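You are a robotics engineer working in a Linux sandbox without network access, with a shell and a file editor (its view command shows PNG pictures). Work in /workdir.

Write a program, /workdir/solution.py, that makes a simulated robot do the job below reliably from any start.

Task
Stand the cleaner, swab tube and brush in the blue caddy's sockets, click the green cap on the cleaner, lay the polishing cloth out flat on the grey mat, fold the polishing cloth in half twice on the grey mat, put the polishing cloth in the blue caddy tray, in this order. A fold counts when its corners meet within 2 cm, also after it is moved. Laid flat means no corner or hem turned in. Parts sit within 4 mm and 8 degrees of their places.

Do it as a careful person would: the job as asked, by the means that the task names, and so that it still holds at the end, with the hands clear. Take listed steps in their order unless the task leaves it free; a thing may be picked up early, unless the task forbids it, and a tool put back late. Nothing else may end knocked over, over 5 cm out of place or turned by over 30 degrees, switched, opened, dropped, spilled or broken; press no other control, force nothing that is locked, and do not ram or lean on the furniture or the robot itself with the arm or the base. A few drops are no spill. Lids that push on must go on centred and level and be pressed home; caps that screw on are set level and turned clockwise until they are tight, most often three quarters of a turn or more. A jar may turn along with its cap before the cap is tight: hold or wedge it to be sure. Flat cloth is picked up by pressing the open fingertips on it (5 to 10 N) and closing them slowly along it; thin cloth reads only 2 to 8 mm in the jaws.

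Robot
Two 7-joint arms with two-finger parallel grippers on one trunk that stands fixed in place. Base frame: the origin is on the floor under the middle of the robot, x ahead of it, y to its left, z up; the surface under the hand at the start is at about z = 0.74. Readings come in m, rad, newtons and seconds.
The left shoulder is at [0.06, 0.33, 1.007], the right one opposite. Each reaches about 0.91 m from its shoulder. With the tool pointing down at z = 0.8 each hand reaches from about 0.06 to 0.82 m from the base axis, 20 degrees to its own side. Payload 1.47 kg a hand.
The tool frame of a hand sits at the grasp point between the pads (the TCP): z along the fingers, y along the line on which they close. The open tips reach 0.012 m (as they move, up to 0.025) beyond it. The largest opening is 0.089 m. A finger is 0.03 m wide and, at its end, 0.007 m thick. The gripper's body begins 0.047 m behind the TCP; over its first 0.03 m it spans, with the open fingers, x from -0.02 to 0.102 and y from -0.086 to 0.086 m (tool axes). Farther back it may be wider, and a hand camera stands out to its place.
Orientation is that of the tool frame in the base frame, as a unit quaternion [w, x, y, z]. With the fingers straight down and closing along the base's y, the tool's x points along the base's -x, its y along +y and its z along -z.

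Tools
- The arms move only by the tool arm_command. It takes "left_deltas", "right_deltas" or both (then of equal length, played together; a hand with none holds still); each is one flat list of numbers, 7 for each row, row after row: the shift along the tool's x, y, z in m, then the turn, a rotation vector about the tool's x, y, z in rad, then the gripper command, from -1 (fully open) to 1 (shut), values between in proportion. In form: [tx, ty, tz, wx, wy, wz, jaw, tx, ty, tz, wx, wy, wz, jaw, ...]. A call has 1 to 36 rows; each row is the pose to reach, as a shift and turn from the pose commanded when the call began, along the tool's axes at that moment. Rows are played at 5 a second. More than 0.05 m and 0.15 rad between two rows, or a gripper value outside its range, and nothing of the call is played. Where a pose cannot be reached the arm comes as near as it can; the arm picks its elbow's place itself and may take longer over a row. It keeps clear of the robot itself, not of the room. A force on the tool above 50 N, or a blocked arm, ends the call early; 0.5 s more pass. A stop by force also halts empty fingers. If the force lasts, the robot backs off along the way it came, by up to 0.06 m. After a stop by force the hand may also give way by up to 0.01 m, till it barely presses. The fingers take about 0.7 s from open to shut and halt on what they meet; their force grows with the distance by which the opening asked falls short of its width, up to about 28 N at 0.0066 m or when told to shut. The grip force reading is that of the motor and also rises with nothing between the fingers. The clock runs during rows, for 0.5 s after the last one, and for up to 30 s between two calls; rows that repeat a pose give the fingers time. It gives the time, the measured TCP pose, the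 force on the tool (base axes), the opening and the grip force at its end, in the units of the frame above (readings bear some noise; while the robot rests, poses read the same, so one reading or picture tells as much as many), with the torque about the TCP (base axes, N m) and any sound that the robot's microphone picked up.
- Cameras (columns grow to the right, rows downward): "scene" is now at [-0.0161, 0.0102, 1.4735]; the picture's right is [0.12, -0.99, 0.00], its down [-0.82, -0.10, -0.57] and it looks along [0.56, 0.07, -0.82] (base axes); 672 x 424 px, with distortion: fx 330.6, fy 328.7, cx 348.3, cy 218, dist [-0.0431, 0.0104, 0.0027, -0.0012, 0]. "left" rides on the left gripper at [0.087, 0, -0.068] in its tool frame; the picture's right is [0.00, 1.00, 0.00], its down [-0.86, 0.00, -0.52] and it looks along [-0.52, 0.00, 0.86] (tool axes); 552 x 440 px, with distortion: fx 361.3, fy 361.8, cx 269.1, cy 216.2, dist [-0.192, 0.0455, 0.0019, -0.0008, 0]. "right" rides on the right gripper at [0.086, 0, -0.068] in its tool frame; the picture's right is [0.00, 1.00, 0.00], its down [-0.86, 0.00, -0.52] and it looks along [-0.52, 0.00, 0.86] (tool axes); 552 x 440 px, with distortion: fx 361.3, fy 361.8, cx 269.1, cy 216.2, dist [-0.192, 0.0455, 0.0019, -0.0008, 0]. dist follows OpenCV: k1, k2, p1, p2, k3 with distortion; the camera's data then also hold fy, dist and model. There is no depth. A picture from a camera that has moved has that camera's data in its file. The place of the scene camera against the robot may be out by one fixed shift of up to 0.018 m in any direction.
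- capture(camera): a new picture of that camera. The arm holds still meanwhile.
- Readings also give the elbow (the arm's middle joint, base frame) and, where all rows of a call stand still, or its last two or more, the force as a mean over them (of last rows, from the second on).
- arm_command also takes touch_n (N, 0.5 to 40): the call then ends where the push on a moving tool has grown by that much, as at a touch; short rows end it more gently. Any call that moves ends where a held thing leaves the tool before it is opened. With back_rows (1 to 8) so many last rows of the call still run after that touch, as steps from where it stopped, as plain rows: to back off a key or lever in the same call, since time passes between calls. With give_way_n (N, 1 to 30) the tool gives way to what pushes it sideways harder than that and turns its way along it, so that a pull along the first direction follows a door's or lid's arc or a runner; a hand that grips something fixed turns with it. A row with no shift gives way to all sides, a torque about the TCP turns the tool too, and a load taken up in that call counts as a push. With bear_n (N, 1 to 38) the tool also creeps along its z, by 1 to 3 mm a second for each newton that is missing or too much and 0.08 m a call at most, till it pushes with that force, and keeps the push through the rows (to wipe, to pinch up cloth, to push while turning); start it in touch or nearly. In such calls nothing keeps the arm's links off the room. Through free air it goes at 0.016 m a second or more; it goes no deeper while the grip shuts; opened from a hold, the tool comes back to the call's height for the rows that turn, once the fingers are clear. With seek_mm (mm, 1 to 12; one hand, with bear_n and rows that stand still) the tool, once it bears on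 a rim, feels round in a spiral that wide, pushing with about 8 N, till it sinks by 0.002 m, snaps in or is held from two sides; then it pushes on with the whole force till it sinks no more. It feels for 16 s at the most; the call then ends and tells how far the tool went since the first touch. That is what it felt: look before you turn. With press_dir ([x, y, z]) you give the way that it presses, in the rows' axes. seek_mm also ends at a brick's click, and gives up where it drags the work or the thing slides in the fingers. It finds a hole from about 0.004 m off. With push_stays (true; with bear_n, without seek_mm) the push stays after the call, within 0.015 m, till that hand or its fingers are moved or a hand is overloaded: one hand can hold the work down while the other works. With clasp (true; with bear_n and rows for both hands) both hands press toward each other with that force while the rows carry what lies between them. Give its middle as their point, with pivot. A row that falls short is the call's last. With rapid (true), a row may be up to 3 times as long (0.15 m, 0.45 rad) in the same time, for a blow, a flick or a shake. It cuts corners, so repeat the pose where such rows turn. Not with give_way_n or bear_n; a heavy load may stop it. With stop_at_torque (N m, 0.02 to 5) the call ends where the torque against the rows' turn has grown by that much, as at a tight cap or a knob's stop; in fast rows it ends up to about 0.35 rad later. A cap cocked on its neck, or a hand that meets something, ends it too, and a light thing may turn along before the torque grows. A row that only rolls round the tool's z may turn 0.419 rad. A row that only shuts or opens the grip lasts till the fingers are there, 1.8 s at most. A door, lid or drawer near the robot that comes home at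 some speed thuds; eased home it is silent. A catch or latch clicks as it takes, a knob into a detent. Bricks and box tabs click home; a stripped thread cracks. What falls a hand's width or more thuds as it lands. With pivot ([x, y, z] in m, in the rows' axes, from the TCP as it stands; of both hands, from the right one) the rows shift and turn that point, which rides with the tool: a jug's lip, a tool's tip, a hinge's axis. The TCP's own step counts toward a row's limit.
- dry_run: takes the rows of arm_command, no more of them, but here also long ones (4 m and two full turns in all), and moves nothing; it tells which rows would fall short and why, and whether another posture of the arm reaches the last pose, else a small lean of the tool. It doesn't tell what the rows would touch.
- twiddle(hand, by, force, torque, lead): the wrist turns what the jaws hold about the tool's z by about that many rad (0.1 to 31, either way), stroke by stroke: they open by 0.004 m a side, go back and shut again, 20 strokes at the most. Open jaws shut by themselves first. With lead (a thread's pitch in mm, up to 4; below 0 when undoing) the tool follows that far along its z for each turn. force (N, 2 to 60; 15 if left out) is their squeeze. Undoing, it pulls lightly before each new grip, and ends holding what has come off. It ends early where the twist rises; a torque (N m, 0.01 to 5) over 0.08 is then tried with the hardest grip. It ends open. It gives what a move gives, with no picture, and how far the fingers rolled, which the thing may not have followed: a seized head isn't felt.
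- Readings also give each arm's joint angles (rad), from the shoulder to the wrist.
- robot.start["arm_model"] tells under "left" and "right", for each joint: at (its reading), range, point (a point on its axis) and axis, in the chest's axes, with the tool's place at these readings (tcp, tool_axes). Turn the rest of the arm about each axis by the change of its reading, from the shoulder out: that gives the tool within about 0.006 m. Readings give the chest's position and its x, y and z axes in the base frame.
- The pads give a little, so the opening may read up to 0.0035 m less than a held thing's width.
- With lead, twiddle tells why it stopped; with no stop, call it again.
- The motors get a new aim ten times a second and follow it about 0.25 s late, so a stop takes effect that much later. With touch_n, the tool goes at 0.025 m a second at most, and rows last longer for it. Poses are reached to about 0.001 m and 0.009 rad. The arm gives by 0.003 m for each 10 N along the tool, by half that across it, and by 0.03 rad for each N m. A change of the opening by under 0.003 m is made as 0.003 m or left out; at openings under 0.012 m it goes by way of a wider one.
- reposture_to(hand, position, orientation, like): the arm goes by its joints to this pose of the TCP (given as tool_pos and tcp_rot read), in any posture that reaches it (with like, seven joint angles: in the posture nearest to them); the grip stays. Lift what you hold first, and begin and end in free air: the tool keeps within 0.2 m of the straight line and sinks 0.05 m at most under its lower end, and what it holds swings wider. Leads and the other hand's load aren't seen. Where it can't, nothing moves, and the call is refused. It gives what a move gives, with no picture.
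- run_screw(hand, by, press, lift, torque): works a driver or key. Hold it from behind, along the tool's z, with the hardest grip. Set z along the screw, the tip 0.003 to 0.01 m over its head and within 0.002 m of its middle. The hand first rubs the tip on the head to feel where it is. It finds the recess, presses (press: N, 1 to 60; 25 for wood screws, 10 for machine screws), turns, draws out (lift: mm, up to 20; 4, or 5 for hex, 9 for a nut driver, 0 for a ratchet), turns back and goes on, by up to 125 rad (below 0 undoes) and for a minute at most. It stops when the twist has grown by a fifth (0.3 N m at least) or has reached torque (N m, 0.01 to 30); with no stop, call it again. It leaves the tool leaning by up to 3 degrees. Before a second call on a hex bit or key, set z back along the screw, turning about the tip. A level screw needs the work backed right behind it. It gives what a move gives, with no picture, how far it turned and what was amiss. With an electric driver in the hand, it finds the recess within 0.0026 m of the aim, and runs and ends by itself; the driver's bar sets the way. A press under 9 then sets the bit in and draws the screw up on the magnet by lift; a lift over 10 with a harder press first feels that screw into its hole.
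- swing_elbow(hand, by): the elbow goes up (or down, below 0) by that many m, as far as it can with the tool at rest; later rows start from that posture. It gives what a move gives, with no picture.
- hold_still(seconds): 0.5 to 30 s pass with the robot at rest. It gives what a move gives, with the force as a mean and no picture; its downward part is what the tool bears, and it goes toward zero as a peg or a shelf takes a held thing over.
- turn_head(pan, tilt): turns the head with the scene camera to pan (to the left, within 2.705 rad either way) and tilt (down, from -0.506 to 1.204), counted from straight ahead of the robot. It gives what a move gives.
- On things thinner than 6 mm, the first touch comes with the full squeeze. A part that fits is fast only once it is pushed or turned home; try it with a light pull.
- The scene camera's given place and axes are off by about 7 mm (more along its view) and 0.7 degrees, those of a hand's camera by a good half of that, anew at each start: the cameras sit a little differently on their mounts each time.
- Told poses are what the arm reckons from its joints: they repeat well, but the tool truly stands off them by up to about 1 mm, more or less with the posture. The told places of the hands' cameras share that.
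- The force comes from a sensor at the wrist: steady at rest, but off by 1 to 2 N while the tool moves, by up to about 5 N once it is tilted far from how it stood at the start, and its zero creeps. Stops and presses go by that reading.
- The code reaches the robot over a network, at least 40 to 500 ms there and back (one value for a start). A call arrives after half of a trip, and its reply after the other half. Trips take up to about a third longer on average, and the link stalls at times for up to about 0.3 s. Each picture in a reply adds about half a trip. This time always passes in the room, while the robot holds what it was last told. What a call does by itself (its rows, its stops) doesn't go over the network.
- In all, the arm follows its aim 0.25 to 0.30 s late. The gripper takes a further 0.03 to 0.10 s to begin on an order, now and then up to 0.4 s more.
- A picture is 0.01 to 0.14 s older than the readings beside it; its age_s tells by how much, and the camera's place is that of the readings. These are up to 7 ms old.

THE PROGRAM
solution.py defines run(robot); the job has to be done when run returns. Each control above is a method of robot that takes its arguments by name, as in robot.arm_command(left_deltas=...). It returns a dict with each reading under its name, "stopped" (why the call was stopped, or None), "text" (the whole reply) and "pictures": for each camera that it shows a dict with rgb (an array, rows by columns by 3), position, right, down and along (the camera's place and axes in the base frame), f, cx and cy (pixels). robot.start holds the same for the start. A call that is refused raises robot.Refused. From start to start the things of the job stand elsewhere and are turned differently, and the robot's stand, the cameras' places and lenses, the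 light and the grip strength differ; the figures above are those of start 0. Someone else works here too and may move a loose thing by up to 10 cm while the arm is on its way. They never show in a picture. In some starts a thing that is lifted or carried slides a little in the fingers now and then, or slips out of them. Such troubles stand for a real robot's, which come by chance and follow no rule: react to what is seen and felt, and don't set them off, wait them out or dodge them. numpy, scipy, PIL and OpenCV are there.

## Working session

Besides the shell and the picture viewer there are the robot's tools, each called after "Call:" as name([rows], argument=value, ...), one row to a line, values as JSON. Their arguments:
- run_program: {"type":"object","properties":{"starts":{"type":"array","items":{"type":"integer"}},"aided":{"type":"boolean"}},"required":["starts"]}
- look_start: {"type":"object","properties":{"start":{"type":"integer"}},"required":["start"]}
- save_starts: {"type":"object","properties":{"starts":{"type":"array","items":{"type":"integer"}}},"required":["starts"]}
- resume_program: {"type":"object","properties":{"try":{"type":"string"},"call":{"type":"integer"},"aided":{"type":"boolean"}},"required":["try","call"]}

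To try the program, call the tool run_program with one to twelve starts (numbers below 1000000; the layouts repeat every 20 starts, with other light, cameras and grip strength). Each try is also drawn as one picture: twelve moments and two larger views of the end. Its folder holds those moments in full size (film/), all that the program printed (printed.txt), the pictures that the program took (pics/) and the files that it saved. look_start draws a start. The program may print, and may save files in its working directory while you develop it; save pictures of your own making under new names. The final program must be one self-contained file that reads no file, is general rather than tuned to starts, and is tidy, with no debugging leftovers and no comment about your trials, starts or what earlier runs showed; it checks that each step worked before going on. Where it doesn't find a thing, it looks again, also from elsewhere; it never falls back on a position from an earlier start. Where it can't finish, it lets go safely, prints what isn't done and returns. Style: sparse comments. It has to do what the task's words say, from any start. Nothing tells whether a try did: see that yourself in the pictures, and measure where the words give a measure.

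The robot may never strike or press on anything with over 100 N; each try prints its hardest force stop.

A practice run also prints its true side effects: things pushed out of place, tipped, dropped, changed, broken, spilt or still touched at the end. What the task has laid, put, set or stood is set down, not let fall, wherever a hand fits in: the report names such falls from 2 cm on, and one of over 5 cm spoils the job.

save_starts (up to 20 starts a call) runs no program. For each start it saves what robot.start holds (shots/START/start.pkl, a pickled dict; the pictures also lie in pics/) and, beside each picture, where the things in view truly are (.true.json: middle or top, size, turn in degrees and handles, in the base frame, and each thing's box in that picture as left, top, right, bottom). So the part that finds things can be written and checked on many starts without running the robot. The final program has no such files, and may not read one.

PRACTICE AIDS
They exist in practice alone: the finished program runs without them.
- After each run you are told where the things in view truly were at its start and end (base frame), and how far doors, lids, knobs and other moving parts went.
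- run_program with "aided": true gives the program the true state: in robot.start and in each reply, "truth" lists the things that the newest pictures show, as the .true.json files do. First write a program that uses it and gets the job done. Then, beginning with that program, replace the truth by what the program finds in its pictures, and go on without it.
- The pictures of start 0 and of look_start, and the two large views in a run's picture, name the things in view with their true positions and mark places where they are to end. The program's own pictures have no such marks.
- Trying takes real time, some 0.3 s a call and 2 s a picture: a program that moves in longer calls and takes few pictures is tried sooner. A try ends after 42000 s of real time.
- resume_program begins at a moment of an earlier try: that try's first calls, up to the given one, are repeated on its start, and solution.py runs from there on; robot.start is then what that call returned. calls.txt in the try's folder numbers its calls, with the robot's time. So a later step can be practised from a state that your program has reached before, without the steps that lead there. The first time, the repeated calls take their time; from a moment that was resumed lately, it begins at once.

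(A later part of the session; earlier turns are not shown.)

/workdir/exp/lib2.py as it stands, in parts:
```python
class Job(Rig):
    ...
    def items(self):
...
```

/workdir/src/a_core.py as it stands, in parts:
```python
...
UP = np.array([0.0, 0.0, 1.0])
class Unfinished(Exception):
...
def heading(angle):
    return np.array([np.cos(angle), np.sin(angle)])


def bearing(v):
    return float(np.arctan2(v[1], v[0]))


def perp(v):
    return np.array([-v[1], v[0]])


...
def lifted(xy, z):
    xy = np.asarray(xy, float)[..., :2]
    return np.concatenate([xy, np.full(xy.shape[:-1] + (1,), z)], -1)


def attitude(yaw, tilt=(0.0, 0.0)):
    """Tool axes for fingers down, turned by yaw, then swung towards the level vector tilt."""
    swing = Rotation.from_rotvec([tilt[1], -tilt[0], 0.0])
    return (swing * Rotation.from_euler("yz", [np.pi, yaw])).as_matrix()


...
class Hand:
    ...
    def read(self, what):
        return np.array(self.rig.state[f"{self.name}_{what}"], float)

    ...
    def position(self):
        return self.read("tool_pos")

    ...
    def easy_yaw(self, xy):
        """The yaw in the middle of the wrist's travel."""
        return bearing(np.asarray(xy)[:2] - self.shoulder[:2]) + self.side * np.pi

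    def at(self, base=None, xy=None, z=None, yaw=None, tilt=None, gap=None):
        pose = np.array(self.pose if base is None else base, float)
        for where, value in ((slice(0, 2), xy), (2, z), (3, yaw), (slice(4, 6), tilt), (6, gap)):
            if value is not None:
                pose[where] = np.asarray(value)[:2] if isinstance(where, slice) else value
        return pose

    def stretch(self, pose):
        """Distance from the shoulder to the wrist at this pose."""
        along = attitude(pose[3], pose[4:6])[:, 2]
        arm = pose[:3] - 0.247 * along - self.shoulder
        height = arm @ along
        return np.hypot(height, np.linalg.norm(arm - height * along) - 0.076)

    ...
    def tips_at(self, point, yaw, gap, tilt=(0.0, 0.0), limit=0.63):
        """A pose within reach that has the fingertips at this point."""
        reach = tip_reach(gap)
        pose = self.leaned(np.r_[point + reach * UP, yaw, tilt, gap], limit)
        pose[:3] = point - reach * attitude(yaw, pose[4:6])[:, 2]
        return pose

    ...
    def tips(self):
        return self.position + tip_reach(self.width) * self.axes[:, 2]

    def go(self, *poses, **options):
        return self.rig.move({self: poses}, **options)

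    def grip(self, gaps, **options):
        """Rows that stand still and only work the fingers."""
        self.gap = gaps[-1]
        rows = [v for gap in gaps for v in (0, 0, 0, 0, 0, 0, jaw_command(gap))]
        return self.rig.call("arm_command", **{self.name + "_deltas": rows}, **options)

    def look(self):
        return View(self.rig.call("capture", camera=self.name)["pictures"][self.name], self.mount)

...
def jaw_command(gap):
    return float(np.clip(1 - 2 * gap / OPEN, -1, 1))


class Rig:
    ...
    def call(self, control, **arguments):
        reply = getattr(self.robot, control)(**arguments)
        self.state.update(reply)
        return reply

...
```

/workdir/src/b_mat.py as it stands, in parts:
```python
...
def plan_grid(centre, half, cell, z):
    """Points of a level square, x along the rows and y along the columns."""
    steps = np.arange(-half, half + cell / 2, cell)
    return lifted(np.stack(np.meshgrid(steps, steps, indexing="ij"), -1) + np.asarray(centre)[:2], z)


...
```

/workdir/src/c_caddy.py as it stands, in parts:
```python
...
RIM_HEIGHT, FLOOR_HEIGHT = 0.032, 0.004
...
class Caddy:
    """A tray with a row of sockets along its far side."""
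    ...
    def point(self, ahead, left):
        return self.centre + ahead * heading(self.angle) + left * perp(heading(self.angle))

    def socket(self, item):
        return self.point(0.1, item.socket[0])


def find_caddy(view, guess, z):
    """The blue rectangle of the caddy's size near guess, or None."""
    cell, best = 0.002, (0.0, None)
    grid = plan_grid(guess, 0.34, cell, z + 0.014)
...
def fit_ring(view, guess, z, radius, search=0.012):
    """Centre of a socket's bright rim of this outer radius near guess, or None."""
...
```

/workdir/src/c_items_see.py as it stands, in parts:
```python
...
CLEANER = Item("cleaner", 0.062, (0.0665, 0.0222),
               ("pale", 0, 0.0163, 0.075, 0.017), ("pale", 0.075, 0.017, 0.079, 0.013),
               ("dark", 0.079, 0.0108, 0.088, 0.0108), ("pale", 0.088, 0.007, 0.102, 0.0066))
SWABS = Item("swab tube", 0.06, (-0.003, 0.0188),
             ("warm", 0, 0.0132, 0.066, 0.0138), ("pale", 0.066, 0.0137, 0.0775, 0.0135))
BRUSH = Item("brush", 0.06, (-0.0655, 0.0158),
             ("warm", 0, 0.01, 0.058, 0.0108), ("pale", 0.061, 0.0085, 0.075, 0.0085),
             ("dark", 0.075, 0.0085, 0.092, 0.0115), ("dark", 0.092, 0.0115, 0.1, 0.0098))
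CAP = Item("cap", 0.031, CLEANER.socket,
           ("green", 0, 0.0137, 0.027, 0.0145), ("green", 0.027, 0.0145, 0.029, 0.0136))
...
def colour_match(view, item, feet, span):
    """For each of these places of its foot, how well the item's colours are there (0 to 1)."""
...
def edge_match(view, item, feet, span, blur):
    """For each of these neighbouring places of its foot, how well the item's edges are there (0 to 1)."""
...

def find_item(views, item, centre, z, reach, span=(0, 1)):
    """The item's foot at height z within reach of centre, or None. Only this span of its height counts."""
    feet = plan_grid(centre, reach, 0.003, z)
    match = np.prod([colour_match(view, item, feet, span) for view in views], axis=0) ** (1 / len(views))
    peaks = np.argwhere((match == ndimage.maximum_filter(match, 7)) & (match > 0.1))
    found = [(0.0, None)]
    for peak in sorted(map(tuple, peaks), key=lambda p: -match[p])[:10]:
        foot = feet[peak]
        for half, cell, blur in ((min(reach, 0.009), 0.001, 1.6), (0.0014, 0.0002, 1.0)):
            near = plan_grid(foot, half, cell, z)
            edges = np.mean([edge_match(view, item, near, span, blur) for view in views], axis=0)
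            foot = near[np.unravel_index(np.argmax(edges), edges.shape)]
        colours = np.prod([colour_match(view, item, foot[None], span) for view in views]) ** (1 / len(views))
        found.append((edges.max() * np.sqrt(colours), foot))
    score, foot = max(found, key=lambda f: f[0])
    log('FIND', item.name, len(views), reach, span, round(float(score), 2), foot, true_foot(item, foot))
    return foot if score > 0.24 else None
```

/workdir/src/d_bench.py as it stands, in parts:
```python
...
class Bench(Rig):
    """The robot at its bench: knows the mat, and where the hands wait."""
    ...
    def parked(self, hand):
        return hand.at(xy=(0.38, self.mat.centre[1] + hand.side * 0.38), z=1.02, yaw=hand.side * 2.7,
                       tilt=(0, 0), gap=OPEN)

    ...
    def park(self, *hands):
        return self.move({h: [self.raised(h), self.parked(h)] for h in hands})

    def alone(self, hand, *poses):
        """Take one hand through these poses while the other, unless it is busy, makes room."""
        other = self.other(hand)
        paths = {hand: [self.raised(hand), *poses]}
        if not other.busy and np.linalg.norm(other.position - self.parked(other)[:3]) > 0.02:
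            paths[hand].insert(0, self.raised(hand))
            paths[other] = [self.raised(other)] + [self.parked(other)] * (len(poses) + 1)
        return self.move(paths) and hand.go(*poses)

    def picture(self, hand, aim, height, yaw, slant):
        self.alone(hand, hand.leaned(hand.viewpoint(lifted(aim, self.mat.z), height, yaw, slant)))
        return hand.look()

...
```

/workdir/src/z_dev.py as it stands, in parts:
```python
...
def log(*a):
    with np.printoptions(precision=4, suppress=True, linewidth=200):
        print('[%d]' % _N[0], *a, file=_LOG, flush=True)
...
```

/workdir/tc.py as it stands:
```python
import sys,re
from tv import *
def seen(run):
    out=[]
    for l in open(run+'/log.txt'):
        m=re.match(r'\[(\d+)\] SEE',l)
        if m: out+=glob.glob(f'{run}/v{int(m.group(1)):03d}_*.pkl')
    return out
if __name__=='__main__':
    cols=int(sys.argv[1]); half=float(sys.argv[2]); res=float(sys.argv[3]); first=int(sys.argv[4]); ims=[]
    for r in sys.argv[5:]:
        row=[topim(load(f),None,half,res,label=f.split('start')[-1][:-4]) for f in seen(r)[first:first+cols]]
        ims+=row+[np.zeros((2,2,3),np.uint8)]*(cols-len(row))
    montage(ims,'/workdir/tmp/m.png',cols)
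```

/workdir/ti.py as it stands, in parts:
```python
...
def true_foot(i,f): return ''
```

```bash
cd /workdir
python - <<'E'
import re
p='/workdir/src/c_items_see.py'; s=open(p).read()
i=s.index('def find_item')
s=s[:i]+'''def rate_places(views, item, centre, z, reach, span=(0, 1)):
    """Likely places (score, foot) of the item's foot at height z within reach of centre, the best first.

    Only the given span of the item's height counts.
    """
    feet = plan_grid(centre, reach, 0.003, z)
    match = np.prod([colour_match(view, item, feet, span) for view in views], axis=0) ** (1 / len(views))
    peaks = np.argwhere((match == ndimage.maximum_filter(match, 7)) & (match > 0.1))
    found = []
    for peak in sorted(map(tuple, peaks), key=lambda p: -match[p])[:10]:
        foot = feet[peak]
        for half, cell, blur in ((min(reach, 0.009), 0.001, 1.6), (0.0014, 0.0002, 1.0)):
            near = plan_grid(foot, half, cell, z)
            edges = np.mean([edge_match(view, item, near, span, blur) for view in views], axis=0)
            foot = near[np.unravel_index(np.argmax(edges), edges.shape)]
        colours = np.prod([colour_match(view, item, foot[None], span) for view in views]) ** (1 / len(views))
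        found.append((edges.max() * np.sqrt(colours), foot[:2]))
    found.sort(key=lambda f: -f[0])
    log('FIND', item.name, len(views), reach, span, [round(float(f[0]), 2) for f in found[:2]], found and found[0][1], true_foot(item, lifted(found[0][1], z) if found else None))
    return [(score, foot) for score, foot in found if score > 0.24]


def find_item(view, item, centre, z, reach, span=(0, 1)):
    found = rate_places([view], item, centre, z, reach, span)
    return found[0][1] if found else None
'''
open(p,'w').write(s)

p='/workdir/src/c_caddy.py'; s=open(p).read()
s=s.replace('''    def socket(self, item):
        return self.point(0.1, item.socket[0])
''','''    def socket(self, item):
        return self.point(0.1, item.socket[0])

    def covers(self, xy):
        axes = np.array([heading(self.angle), perp(heading(self.angle))])
        return np.all(np.abs(axes @ (xy - self.centre)) < self.SIZE / 2)
''')
open(p,'w').write(s)

p='/workdir/src/d_bench.py'; s=open(p).read()
s=s.replace('''    def alone(self, hand, *poses):
        """Take one hand through these poses while the other, unless it is busy, makes room."""
        other = self.other(hand)
''','''    def unwind(self):
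        """Bring back upright an elbow that has wandered, before the shoulder runs out of travel."""
        wound = [hand for hand in self.hands if abs(hand.read("joint angles")[2]) > 0.9]
        if not wound or any(hand.busy for hand in self.hands):
            return
        self.park(*self.hands)
        for hand in wound:
            pose = self.parked(hand)
            out = bearing(pose[:2] - hand.shoulder[:2])
            like = [-hand.side * out, -0.3, 0, 2.0, 0, 1.2, hand.side * (pose[3] - hand.easy_yaw(pose))]
            before = hand.read("joint angles")
            try:
                self.call("reposture_to", hand=hand.name, position=pose[:3].tolist(), like=[float(q) for q in like],
                          orientation=np.roll(Rotation.from_matrix(attitude(pose[3])).as_quat(), 1).tolist())
            except self.robot.Refused as refusal:
                log('REFUSED', refusal)
                self.call("swing_elbow", hand=hand.name, by=0.3)
            log('UNWIND', hand.name, before, np.array(like), hand.read("joint angles"))

    def alone(self, hand, *poses):
        """Take one hand through these poses while the other, unless it is busy, makes room."""
        self.unwind()
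        other = self.other(hand)
''')
open(p,'w').write(s)
E
cat > src/d_items.py <<'E'


# ---------------------------------------------------------------- the items

CAP_SEAT = 0.078
CARRY = 0.125


class Packing:
    """Stands the items in the caddy with the right hand, and caps the cleaner."""

    ORDER = (CLEANER, SWABS, BRUSH, CAP)

    def __init__(self, bench):
        self.bench, self.hand, self.mat = bench, bench.right, bench.mat
        self.floor = self.mat.z + FLOOR_HEIGHT
        self.caddy = Caddy(self.mat.point(0.0, -0.3)[:2], self.mat.angle)
        self.loose = {}

    def find_caddy(self):
        for shift, turn in (((0, 0), 0), ((0, 0), 0.7), ((0, 0.15), 0), ((-0.1, 0), -0.7), ((0, 0.3), 0)):
            aim = self.caddy.centre + shift
            caddy = find_caddy(self.bench.picture(self.hand, aim, 0.42, turn - np.pi, 0.1), aim, self.mat.z)
            if caddy:
                self.caddy = caddy; log('CADDY', caddy.centre, caddy.angle, TRUTH.get('cleaning caddy', {}).get('centre'))
                return caddy
        raise Unfinished("the blue caddy is not in sight")

    def search(self, item):
        """Look for the loose items from two sides, further afield while this one is missing."""
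        for ahead, left, turn in ((-0.18, 0.02, 0), (-0.18, 0.02, 0.5), (-0.15, 0.25, 0), (-0.05, 0, 0), (0, 0.3, 0)):
            aim = self.caddy.point(ahead, left)
            views = [self.bench.picture(self.hand, aim, 0.33, turn + side - np.pi, 0.55) for side in (-0.45, 0.45)]
            places = [(score, foot, each) for each in self.ORDER[self.ORDER.index(item):]
                      for score, foot in rate_places(views, each, aim, self.mat.z, 0.25)]
            self.loose = {}
            for _, foot, each in sorted(places, key=lambda place: -place[0]):
                taken = [*self.loose.values(), *map(self.caddy.socket, self.ORDER)]
                if each not in self.loose and np.linalg.norm(taken - foot, axis=1).min() > 0.02:
                    self.loose[each] = foot
            if item in self.loose:
                return
        raise Unfinished(f"the {item.name} is not seen standing on the table")

    def placing(self, item):
        """Yaw at the socket, with the fingers clear of the neighbours, and the lean that the reach asks for."""
        yaw = self.caddy.angle - (np.pi if item.socket == CLEANER.socket else 1.5 * np.pi)
        pose = np.r_[self.caddy.socket(item), self.mat.z + (0.16 if item is CAP else 0.12), yaw, 0, 0, 0]
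        for lean in np.arange(0, 0.41, 0.05):
            if self.hand.stretch(self.hand.at(pose, tilt=-lean * heading(yaw))) < 0.635:
                return yaw, lean
        return yaw, 0.0

    def picking_yaw(self, item, liked):
        """The yaw at which the fingers and the camera's view keep clear of what stands near."""
        others = [xy for each, xy in self.loose.items() if each is not item]
        if item is CAP:
            others += [self.caddy.point(-0.115, left) for left in np.linspace(-0.09, 0.09, 13)]
        others = np.reshape(others + [(9, 9)], (-1, 2)) - self.loose[item]

        def room(yaw):
            ahead, aside = others @ heading(yaw), np.abs(others @ perp(heading(yaw)))
            fingers = np.hypot(np.maximum(np.abs(ahead) - 0.015, 0), np.maximum(aside - 0.05, 0)).min()
            sight = np.hypot(np.maximum(np.abs(ahead + 0.06) - 0.05, 0), aside).min()
            return min(fingers, 0.032) + 0.1 * min(fingers, 0.05) + 0.3 * min(sight, 0.035) - 0.0005 * abs(yaw - liked)
        return max(self.hand.easy_yaw(self.loose[item]) + np.linspace(-2.2, 2.2, 45), key=room)

    def holds(self, item):
        return -0.004 < self.hand.width - item.width < 0.002

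    def rise(self):
        self.hand.go(self.hand.at(z=max(self.hand.position[2], self.mat.z + 0.17)))

    def let_go(self, item):
        self.hand.grip([max(item.width + 0.012, self.hand.gap)] * 3)
        self.rise()

    def pick(self, item, wary):
        """One try at taking the item from where it was last seen. Returns how far its foot is under the TCP."""
        hand, (liked, lean) = self.hand, self.placing(item)
        yaw = self.picking_yaw(item, liked)
        pose = hand.at(xy=self.loose[item], yaw=yaw, tilt=-lean * heading(yaw), gap=item.width + 0.025,
                       z=self.mat.z + max(item.height, 0.04) + 0.05)
        self.rise()
        self.bench.alone(hand, hand.at(pose, z=self.mat.z + 0.17), pose)
        foot = find_item(hand.look(), item, pose, self.mat.z, 0.012)
        if foot is None:
            return None
        self.loose[item] = foot
        hand.go(hand.at(pose, xy=foot))
        if hand.go(hand.at(pose, xy=foot, z=self.mat.z + item.grip), step=0.005, touch_n=3):
            return None
        if wary and find_item(hand.look(), item, foot, self.mat.z, 0.004, (0, 0.078)) is None:
            return None
        hand.grip(item.width + np.array([0.014, 0.007, 0.002, -0.004, -0.02, -0.02]))
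        drop = hand.position[2] - self.mat.z
        for up, step in ((0.015, 0.008), (CARRY, 0.04)):
            if self.holds(item):
                hand.go(hand.at(z=self.mat.z + drop + up), step=step)
        return drop if self.holds(item) else None

    def aim(self, item, drop):
        """Look at the held item's foot and at its place. Returns the pose over the place, and the foot's offset."""
        hand, (yaw, lean) = self.hand, self.placing(item)
        socket, ahead = self.caddy.socket(item), heading(self.caddy.angle)
        pose = hand.at(xy=socket, z=self.mat.z + drop + (0.15 if item is CAP else 0.11), yaw=yaw, tilt=-lean * heading(yaw))
        for back, search in ((0.0, 0.012), (0.02, 0.012), (0.04, 0.022)):
            look = hand.at(pose, xy=socket - back * ahead)
            while hand.stretch(look) > 0.635:
                look[:2] -= 0.005 * ahead
            if np.linalg.norm(hand.position[:2] - socket) > 0.08:
                hand.go(hand.at(look, xy=socket - 0.08 * ahead, z=max(look[2], hand.position[2])))
            hand.go(look)
            if not self.holds(item):
                break
            view = hand.look()
            if item is CAP:
                place = find_item(view, CLEANER, socket, self.floor, search, (0.03, 1))
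            else:
                place = fit_ring(view, socket, self.mat.z + RIM_HEIGHT - 0.0015, item.socket[1], search)
            log('AIM', place, socket, hand.position)
            if place is not None:
                self.caddy = Caddy(self.caddy.centre + place - socket, self.caddy.angle)
                foot = find_item(view, item, hand.position, hand.position[2] - drop, 0.009, (0, 0.03))
                return hand.at(pose, xy=place), np.zeros(2) if foot is None else foot - hand.position[:2]
        return None, None

    def push(self, force, **options):
        down = (-UP @ self.hand.axes).tolist()
        return self.hand.grip([0.0] * 12, bear_n=force, press_dir=down, **options)["text"]

    def insert(self, item, drop):
        """Let the held item down onto its seat. Returns whether it got there."""
        hand = self.hand
        rim = self.floor + CLEANER.height if item is CAP else self.mat.z + RIM_HEIGHT
        seat = self.floor + (CAP_SEAT if item is CAP else 0)
        for attempt in range(4):
            pose, offset = self.aim(item, drop)
            if pose is None:
                return False
            # An item that has slid down in the fingers seems to sit off centre; the first touch tells.
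            if attempt % 2 or np.linalg.norm(offset) < 0.002:
                pose[:2] -= offset
            over = hand.at(pose, z=rim + drop + 0.016)
            hand.go(hand.at(over, z=max(hand.position[2] - 0.02, over[2])), over)
            hand.go(hand.at(pose, z=seat + drop - 0.004), step=0.004, touch_n=4)
            height = hand.position[2] - drop; log('SEAT', height - seat, offset)
            if height > (rim + seat) / 2 and self.holds(item):
                drop += max(height - rim, 0)
                self.push(10, seek_mm=4); log('SEEK', hand.position[2] - drop - seat, hand.position[:2] - pose[:2])
            if hand.position[2] - drop < (rim + seat) / 2:
                return True
            hand.go(hand.at(z=rim + drop + 0.02))
        return False

    def put_back(self, item, drop):
        hand = self.hand
        if self.holds(item):
            high = hand.at(z=max(hand.position[2], self.mat.z + drop + CARRY))
            place = hand.at(high, xy=self.loose[item], yaw=self.picking_yaw(item, high[3]))
            place[4:6] = -np.linalg.norm(high[4:6]) * heading(place[3])
            hand.go(hand.at(high, xy=high[:2] - 0.01 * heading(self.caddy.angle)), place,
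                    hand.at(place, z=self.mat.z + drop + 0.025))
            hand.go(hand.at(place, z=self.mat.z + drop - 0.01), step=0.004, touch_n=3)

    def click_cap(self):
        """Press the held cap home. If it slides in the fingers instead, press on its top."""
        hand, top = self.hand, self.floor + CAP_SEAT + CAP.height
        clicked = "snap" in self.push(30)
        hand.go(hand.at(z=hand.position[2] + 0.003))
        self.let_go(CAP)
        for force in (34, 40, 40):
            if clicked:
                break
            xy = find_item(hand.look(), CLEANER, self.caddy.socket(CAP), self.floor, 0.006, (0.03, 0.07))
            pose = hand.tips_at(lifted(self.caddy.socket(CAP) if xy is None else xy, top), self.placing(CAP)[0], 0.0)
            hand.go(hand.at(pose, z=pose[2] + 0.03))
            hand.go(hand.at(pose, z=pose[2] - 0.004), step=0.002, touch_n=5)
            clicked = hand.tips[2] < top + 0.001; log('TOP', hand.tips[2] - top)
            if not clicked:
                clicked = "snap" in hand.sink(0.02, touch_n=force)["text"]
            self.rise()
        return clicked

    def is_placed(self, item):
        socket = self.caddy.socket(item)
        height, span = (self.floor + CAP_SEAT, (0, 1)) if item is CAP else (self.floor, (0.03, 1))
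        for turn in (0, 0.6, -0.6):
            view = self.bench.picture(self.hand, socket, 0.3, self.caddy.angle + turn - np.pi, 0.4)
            if find_item(view, item, socket, height, 0.009, span) is not None:
                return True
        return False

    def place(self, item):
        for attempt in range(7):
            if attempt or item not in self.loose:
                self.find_caddy()
                self.search(item)
            drop = self.pick(item, attempt % 3 < 2)
            seated = drop is not None and self.insert(item, drop)
            if drop is not None and not seated:
                self.put_back(item, drop)
            if seated and item is CAP and not self.click_cap():
                break
            self.let_go(item)
            if drop is not None and self.is_placed(item):
                del self.loose[item]; log('PLACED', item.name)
                return
        raise Unfinished(f"the {item.name} would not go into its place")
E
python - <<'E'
p='/workdir/src/a_core.py'; s=open(p).read()
s=s.replace('''    def look(self):
''','''    def sink(self, depth, **options):
        """Rows that go straight down, slowly."""
        down = -UP @ self.axes
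        rows = [float(v) for d in np.linspace(0, depth, 21)[1:] for v in (*d * down, 0, 0, 0, jaw_command(self.gap))]
        return self.rig.call("arm_command", **{self.name + "_deltas": rows}, **options)

    def look(self):
''')
open(p,'w').write(s)
E
grep -h "snap" runs/020_start*/log.txt | head -3; grep -h -A3 -B3 "SEAT" runs/020_start13/log.txt | tail -22 | cut -c1-260
```

```text
[108]   . r t192 r517 [ 0.707 -0.201  0.846 -3.136  0.022  0.     0.   ] w 0.0285 F [-7.2 -1.4 29.1] {'bear_n': 30}  |heard: snap
[99]   . r t193 r519 [ 0.61  -0.25   0.846 -3.144  0.014 -0.     0.   ] w 0.0279 F [-7.9 -1.9 30.9] {'bear_n': 30}  |heard: snap
[96]   . r t182 r479 [ 0.66  -0.299  0.846 -3.15   0.018 -0.002  0.   ] w 0.0289 F [-7.5 -1.1 30.7] {'bear_n': 30}  |heard: snap
[61]   . r t135 r351 [ 0.654 -0.168  0.911 -4.71   0.003  0.     0.04 ] w 0.0396 F [-0.2  0.2  0.4]   
[62]   . r t139 r358 [ 0.693 -0.167  0.97  -3.144  0.03   0.004  0.089] w 0.0888 F [0.1 0.2 0. ]   
--
[75] AIM [ 0.6538 -0.2327] [ 0.6517 -0.2292] [ 0.6512 -0.227   0.8498] [ 0.652  -0.229   0.9104]
[76]   . r t161 r418 [ 0.654 -0.235  0.841 -4.712 -0.003  0.     0.002] w 0.0221 F [-0.2  0.2 -0.2]   
[77]   . r t163 r423 [ 0.655 -0.234  0.83  -4.715 -0.001 -0.001  0.002] w 0.0221 F [-0.8  0.3  0.7] {'touch_n': 4} stopped in row 5 (right hand): the force on the tool changed by as much as was asked; the  
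[77] SEAT 0.024899999999999922 [-0.6  0.1  0.9] [ 0.   -0.01 -0.01]
[78]   . r t164 r429 [ 0.655 -0.234  0.841 -4.715 -0.001 -0.001  0.002] w 0.0221 F [ 0.1  0.  -0.3]   
[79]   . r t165 r431 [ 0.653 -0.234  0.841 -4.712 -0.001 -0.001  0.002] w 0.0221 F [ 0.   0.1 -0.1]   
[80]   . r t168 r440 [ 0.654 -0.234  0.805 -4.715  0.004  0.001  0.002] w 0.0221 F [-0.5  0.7  0.5] {'touch_n': 4} stopped in row 11 (right hand): the force on the tool changed by as much as was asked; the 
[80] SEAT 0.0 [-0.5  0.6  0.6] [ 0.02 -0.02  0.01]
[81]   . r t170 r444 [ 0.654 -0.234  0.805 -4.715  0.004  0.001  0.034] w 0.0337 F [-0.2  0.1  0.1]   
[82]   . r t171 r446 [ 0.653 -0.234  0.91  -4.712  0.007  0.001  0.034] w 0.0337 F [-0.3  0.2 -0.1]   
[83]   . r t174 r454 [ 0.695 -0.229  0.97  -3.138  0.03   0.004  0.089] w 0.0888 F [ 0.7  0.1 -0.1]   
--
[96] AIM [ 0.6555 -0.1004  0.7446] [ 0.6517 -0.0982] [ 0.6513 -0.0993  0.8897] [ 0.6509 -0.0979  0.9204]
[97]   . r t192 r505 [ 0.656 -0.099  0.889 -3.138  0.002  0.01   0.009] w 0.0287 F [-0.2  0.1  1.1]   
[98]   . r t195 r513 [ 0.655 -0.099  0.86  -3.148 -0.002 -0.002  0.009] w 0.0287 F [-0.3  0.   0.5] {'touch_n': 4} stopped in row 8 (right hand): the force on the tool changed by as much as was asked; the  
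[98] SEAT 0.007200000000000095 [-0.1 -0.1 -0.6] [0.01 0.02 0.  ]
[99]   . r t200 r533 [ 0.659 -0.099  0.845 -3.148  0.014 -0.     0.   ] w 0.0287 F [-8.2 -3.5 29.1] {'bear_n': 30}  
[100]   . r t203 r550 [ 0.66  -0.098  0.845 -3.148  0.02  -0.002  0.   ] w 0.0287 F [-10.1  -4.4  37.9] {'bear_n': 38}  
[100] CAP False 0.06969999999999998
```

```bash
cd /workdir && sed -i 's/clicked = hand.tips\[2\] < top + 0.001;/clicked = hand.tips[2] < top + 0.0025;/' src/d_items.py && for r in runs/019_start{0,1,3,5,6,10}; do echo $r; grep -E "bear_n': 8|PINCH|ACT|SPAN|STOP" $r/log.txt | sed -E 's/.*\. ([lr]) t[0-9]+ r([0-9]+).* w ([-0-9.e]+) F \[([^]]*)\].*/\1@\2 w\3/; s/^\[[0-9]+\] //' | tr '\n' '|' | cut -c1-900; echo; done
```

```text
runs/019_start0
ACT open|l@606 w0.0032|PINCH [0.0032]|r@879 w0.008|PINCH [0.0019]|SPAN 0.2138371072880377 0.0032 0.0019|ACT open|l@1139 w0.0024|PINCH [0.0024]|r@1400 w0.0064|PINCH [0.004]|SPAN 0.22416961851501577 0.0024 0.004|ACT open|l@1943 w0.0061|PINCH [0.0024]|r@2278 w0.0064|PINCH [0.0024]|SPAN 0.26296317944839565 0.0024 0.0024|ACT hem|l@2658 w0.0|r@2658 w0.0024|PINCH [0.0, 0.0019]|ACT open|l@2745 w0.0104|PINCH [0.0099]|r@2987 w0.0024|PINCH [0.0024]|SPAN 0.33147363468793795 0.0096 0.0024|ACT open|l@3199 w0.0056|PINCH [0.0048]|r@3396 w0.0013|PINCH [0.0008]|SPAN 0.24473912211767518 0.0035 0.0008|ACT open|l@3621 w0.0051|PINCH [0.0032]|r@3851 w0.0056|PINCH [0.0035]|SPAN 0.3124955422897653 0.0035 0.0035|

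runs/019_start1
ACT open|l@488 w0.006|PINCH [0.0029]|r@746 w0.0024|PINCH [0.0024]|SPAN 0.2996725573434173 0.0029 0.0024|ACT hem|l@952 w0.0017|r@952 w0.0024|PINCH [0.0012, 0.0024]|SPAN 0.23558267193988866 0.0012 0.0024|ACT wipe [array([0.6424, 0.1385]), array([ 0.7183, -0.1192])]|ACT smooth|ACT smooth|ACT hem|l@1525 w0.0019|r@1525 w0.0|PINCH [0.0019, 0.0]|ACT smooth|ACT smooth|ACT open|l@1970 w0.0031|PINCH [0.0031]|r@2230 w0.0079|PINCH [0.0019]|SPAN 0.30817104155829483 0.0031 0.0019|ACT hem|l@2520 w0.0019|r@2520 w0.0|PINCH [0.0019, 0.0]|ACT open|l@2623 w0.0089|PINCH [0.0089]|r@2907 w0.0036|PINCH [0.0036]|SPAN 0.2502531447267255 0.0029 0.0036|ACT hem|l@3137 w0.0024|r@3137 w0.0|PINCH [0.0019, 0.0]|ACT wipe [array([0.6332, 0.2022]), array([ 0.7387, -0.0719])]|ACT wipe [array([0.6852, 0.2629]), array([0.8669, 0.0704])]|ACT open|l@3454 w0.006|PINCH [0.0024]|r@3684 w0.0065|PINCH [0.0019]|SPAN 0.308592651537653

runs/019_start3
ACT open|l@448 w0.0024|PINCH [0.0024]|r@790 w0.0067|PINCH [0.0041]|SPAN 0.23988147237850374 0.0024 0.0041|ACT open|l@1062 w0.0036|PINCH [0.0036]|r@1280 w0.0024|PINCH [0.0024]|SPAN 0.3235675666900483 0.0036 0.0024|ACT open|l@1613 w0.0065|PINCH [0.0029]|r@2009 w0.0029|PINCH [0.0029]|SPAN 0.339575002880111 0.0029 0.0029|ACT open|l@2311 w0.0031|PINCH [0.0031]|r@2736 w0.0029|PINCH [0.0029]|SPAN 0.28866247009928453 0.0031 0.0029|ACT hem|l@2998 w0.0|r@2998 w0.0024|PINCH [0.0, 0.0024]|ACT open|l@3133 w0.0077|PINCH [0.0024]|r@3330 w0.0|PINCH [0.0]|ACT open|l@3432 w0.0048|PINCH [0.0048]|r@3649 w0.0024|PINCH [0.0024]|SPAN 0.29553693034631395 0.0048 0.0024|

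runs/019_start5
ACT open|l@564 w0.0061|PINCH [0.0023]|r@834 w0.0061|PINCH [0.003]|SPAN 0.266951402975507 0.0023 0.003|ACT open|l@1073 w0.0076|PINCH [0.003]|r@1290 w0.0084|PINCH [0.0034]|SPAN 0.26013019419050765 0.003 0.0034|ACT open|l@1716 w0.008|PINCH [0.0027]|r@2074 w0.0091|PINCH [0.0061]|SPAN 0.25423965555894085 0.003 0.0061|ACT open|l@2418 w0.0084|PINCH [0.0065]|r@2838 w0.0087|PINCH [0.0]|ACT open|l@2984 w0.0023|PINCH [0.0023]|r@3219 w0.0019|PINCH [0.0019]|SPAN 0.2675724396110437 0.0027 0.0019|ACT open|l@3463 w0.0076|PINCH [0.0042]|r@3692 w0.0065|PINCH [0.0023]|SPAN 0.30509787416066786 0.0042 0.0023|

runs/019_start6
ACT open|l@461 w0.006|PINCH [0.0024]|r@779 w0.0065|PINCH [0.0019]|SPAN 0.2770072023223804 0.0024 0.0019|ACT hem|l@1008 w0.0053|r@1008 w0.0|PINCH [0.0024, 0.0]|ACT open|l@1127 w0.0053|PINCH [0.0032]|r@1324 w0.0065|PINCH [0.006]|SPAN 0.28409440896169386 0.0032 0.0065|ACT open|l@1783 w0.004|PINCH [0.0036]|r@2136 w0.0067|PINCH [0.0065]|SPAN 0.3085834057950915 0.0048 0.0065|ACT open|l@2380 w0.0029|PINCH [0.0029]|r@2745 w0.0053|PINCH [0.0029]|SPAN 0.26717996084843765 0.0029 0.0029|ACT open|l@3054 w0.0029|PINCH [0.0029]|r@3256 w0.006|PINCH [0.0024]|SPAN 0.3217370774294291 0.0029 0.0024|ACT open|l@3503 w0.0048|PINCH [0.0043]|r@3769 w0.0053|PINCH [0.0019]|SPAN 0.24705482587168864 0.0032 0.0019|

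runs/019_start10
ACT open|l@480 w0.0044|PINCH [0.0023]|r@806 w0.0044|PINCH [0.0023]|SPAN 0.2636356449958583 0.0023 0.0023|ACT hem|l@1092 w0.0|r@1092 w0.0048|PINCH [0.0, 0.0023]|ACT open|l@1205 w0.0023|PINCH [0.0023]|r@1565 w0.0048|PINCH [0.0016]|SPAN 0.3255269862725984 0.0023 0.0016|ACT hem|l@2000 w0.0|r@2000 w0.0021|PINCH [0.0, 0.0021]|ACT open|l@2088 w0.0023|PINCH [0.0023]|r@2290 w0.0028|PINCH [0.0028]|SPAN 0.290449986498514 0.0028 0.0028|ACT hem|l@2715 w0.0|r@2715 w0.0023|PINCH [0.0, 0.0023]|ACT open|l@2800 w0.0021|PINCH [0.0021]|r@3131 w0.0064|PINCH [0.0016]|SPAN 0.26016366475467567 0.0021 0.0016|ACT hem|l@3259 w0.0|r@3259 w0.0023|PINCH [0.0, 0.0023]|ACT wipe [array([ 0.3201, -0.1638])]|ACT wipe [array([ 0.6532, -0.1341])]|ACT smooth|ACT smooth|ACT hem|l@3634 w0.0053|r@3634 w0.0021|PINCH [0.0021, 0.0021]|SPAN 0.23379342510164985 0.0021 0.0021|
```

```bash
cd /workdir && python tc.py 8 0.25 0.0022 0 runs/019_start{0,1,3,4,5,8}
```

```text
(no output)
```

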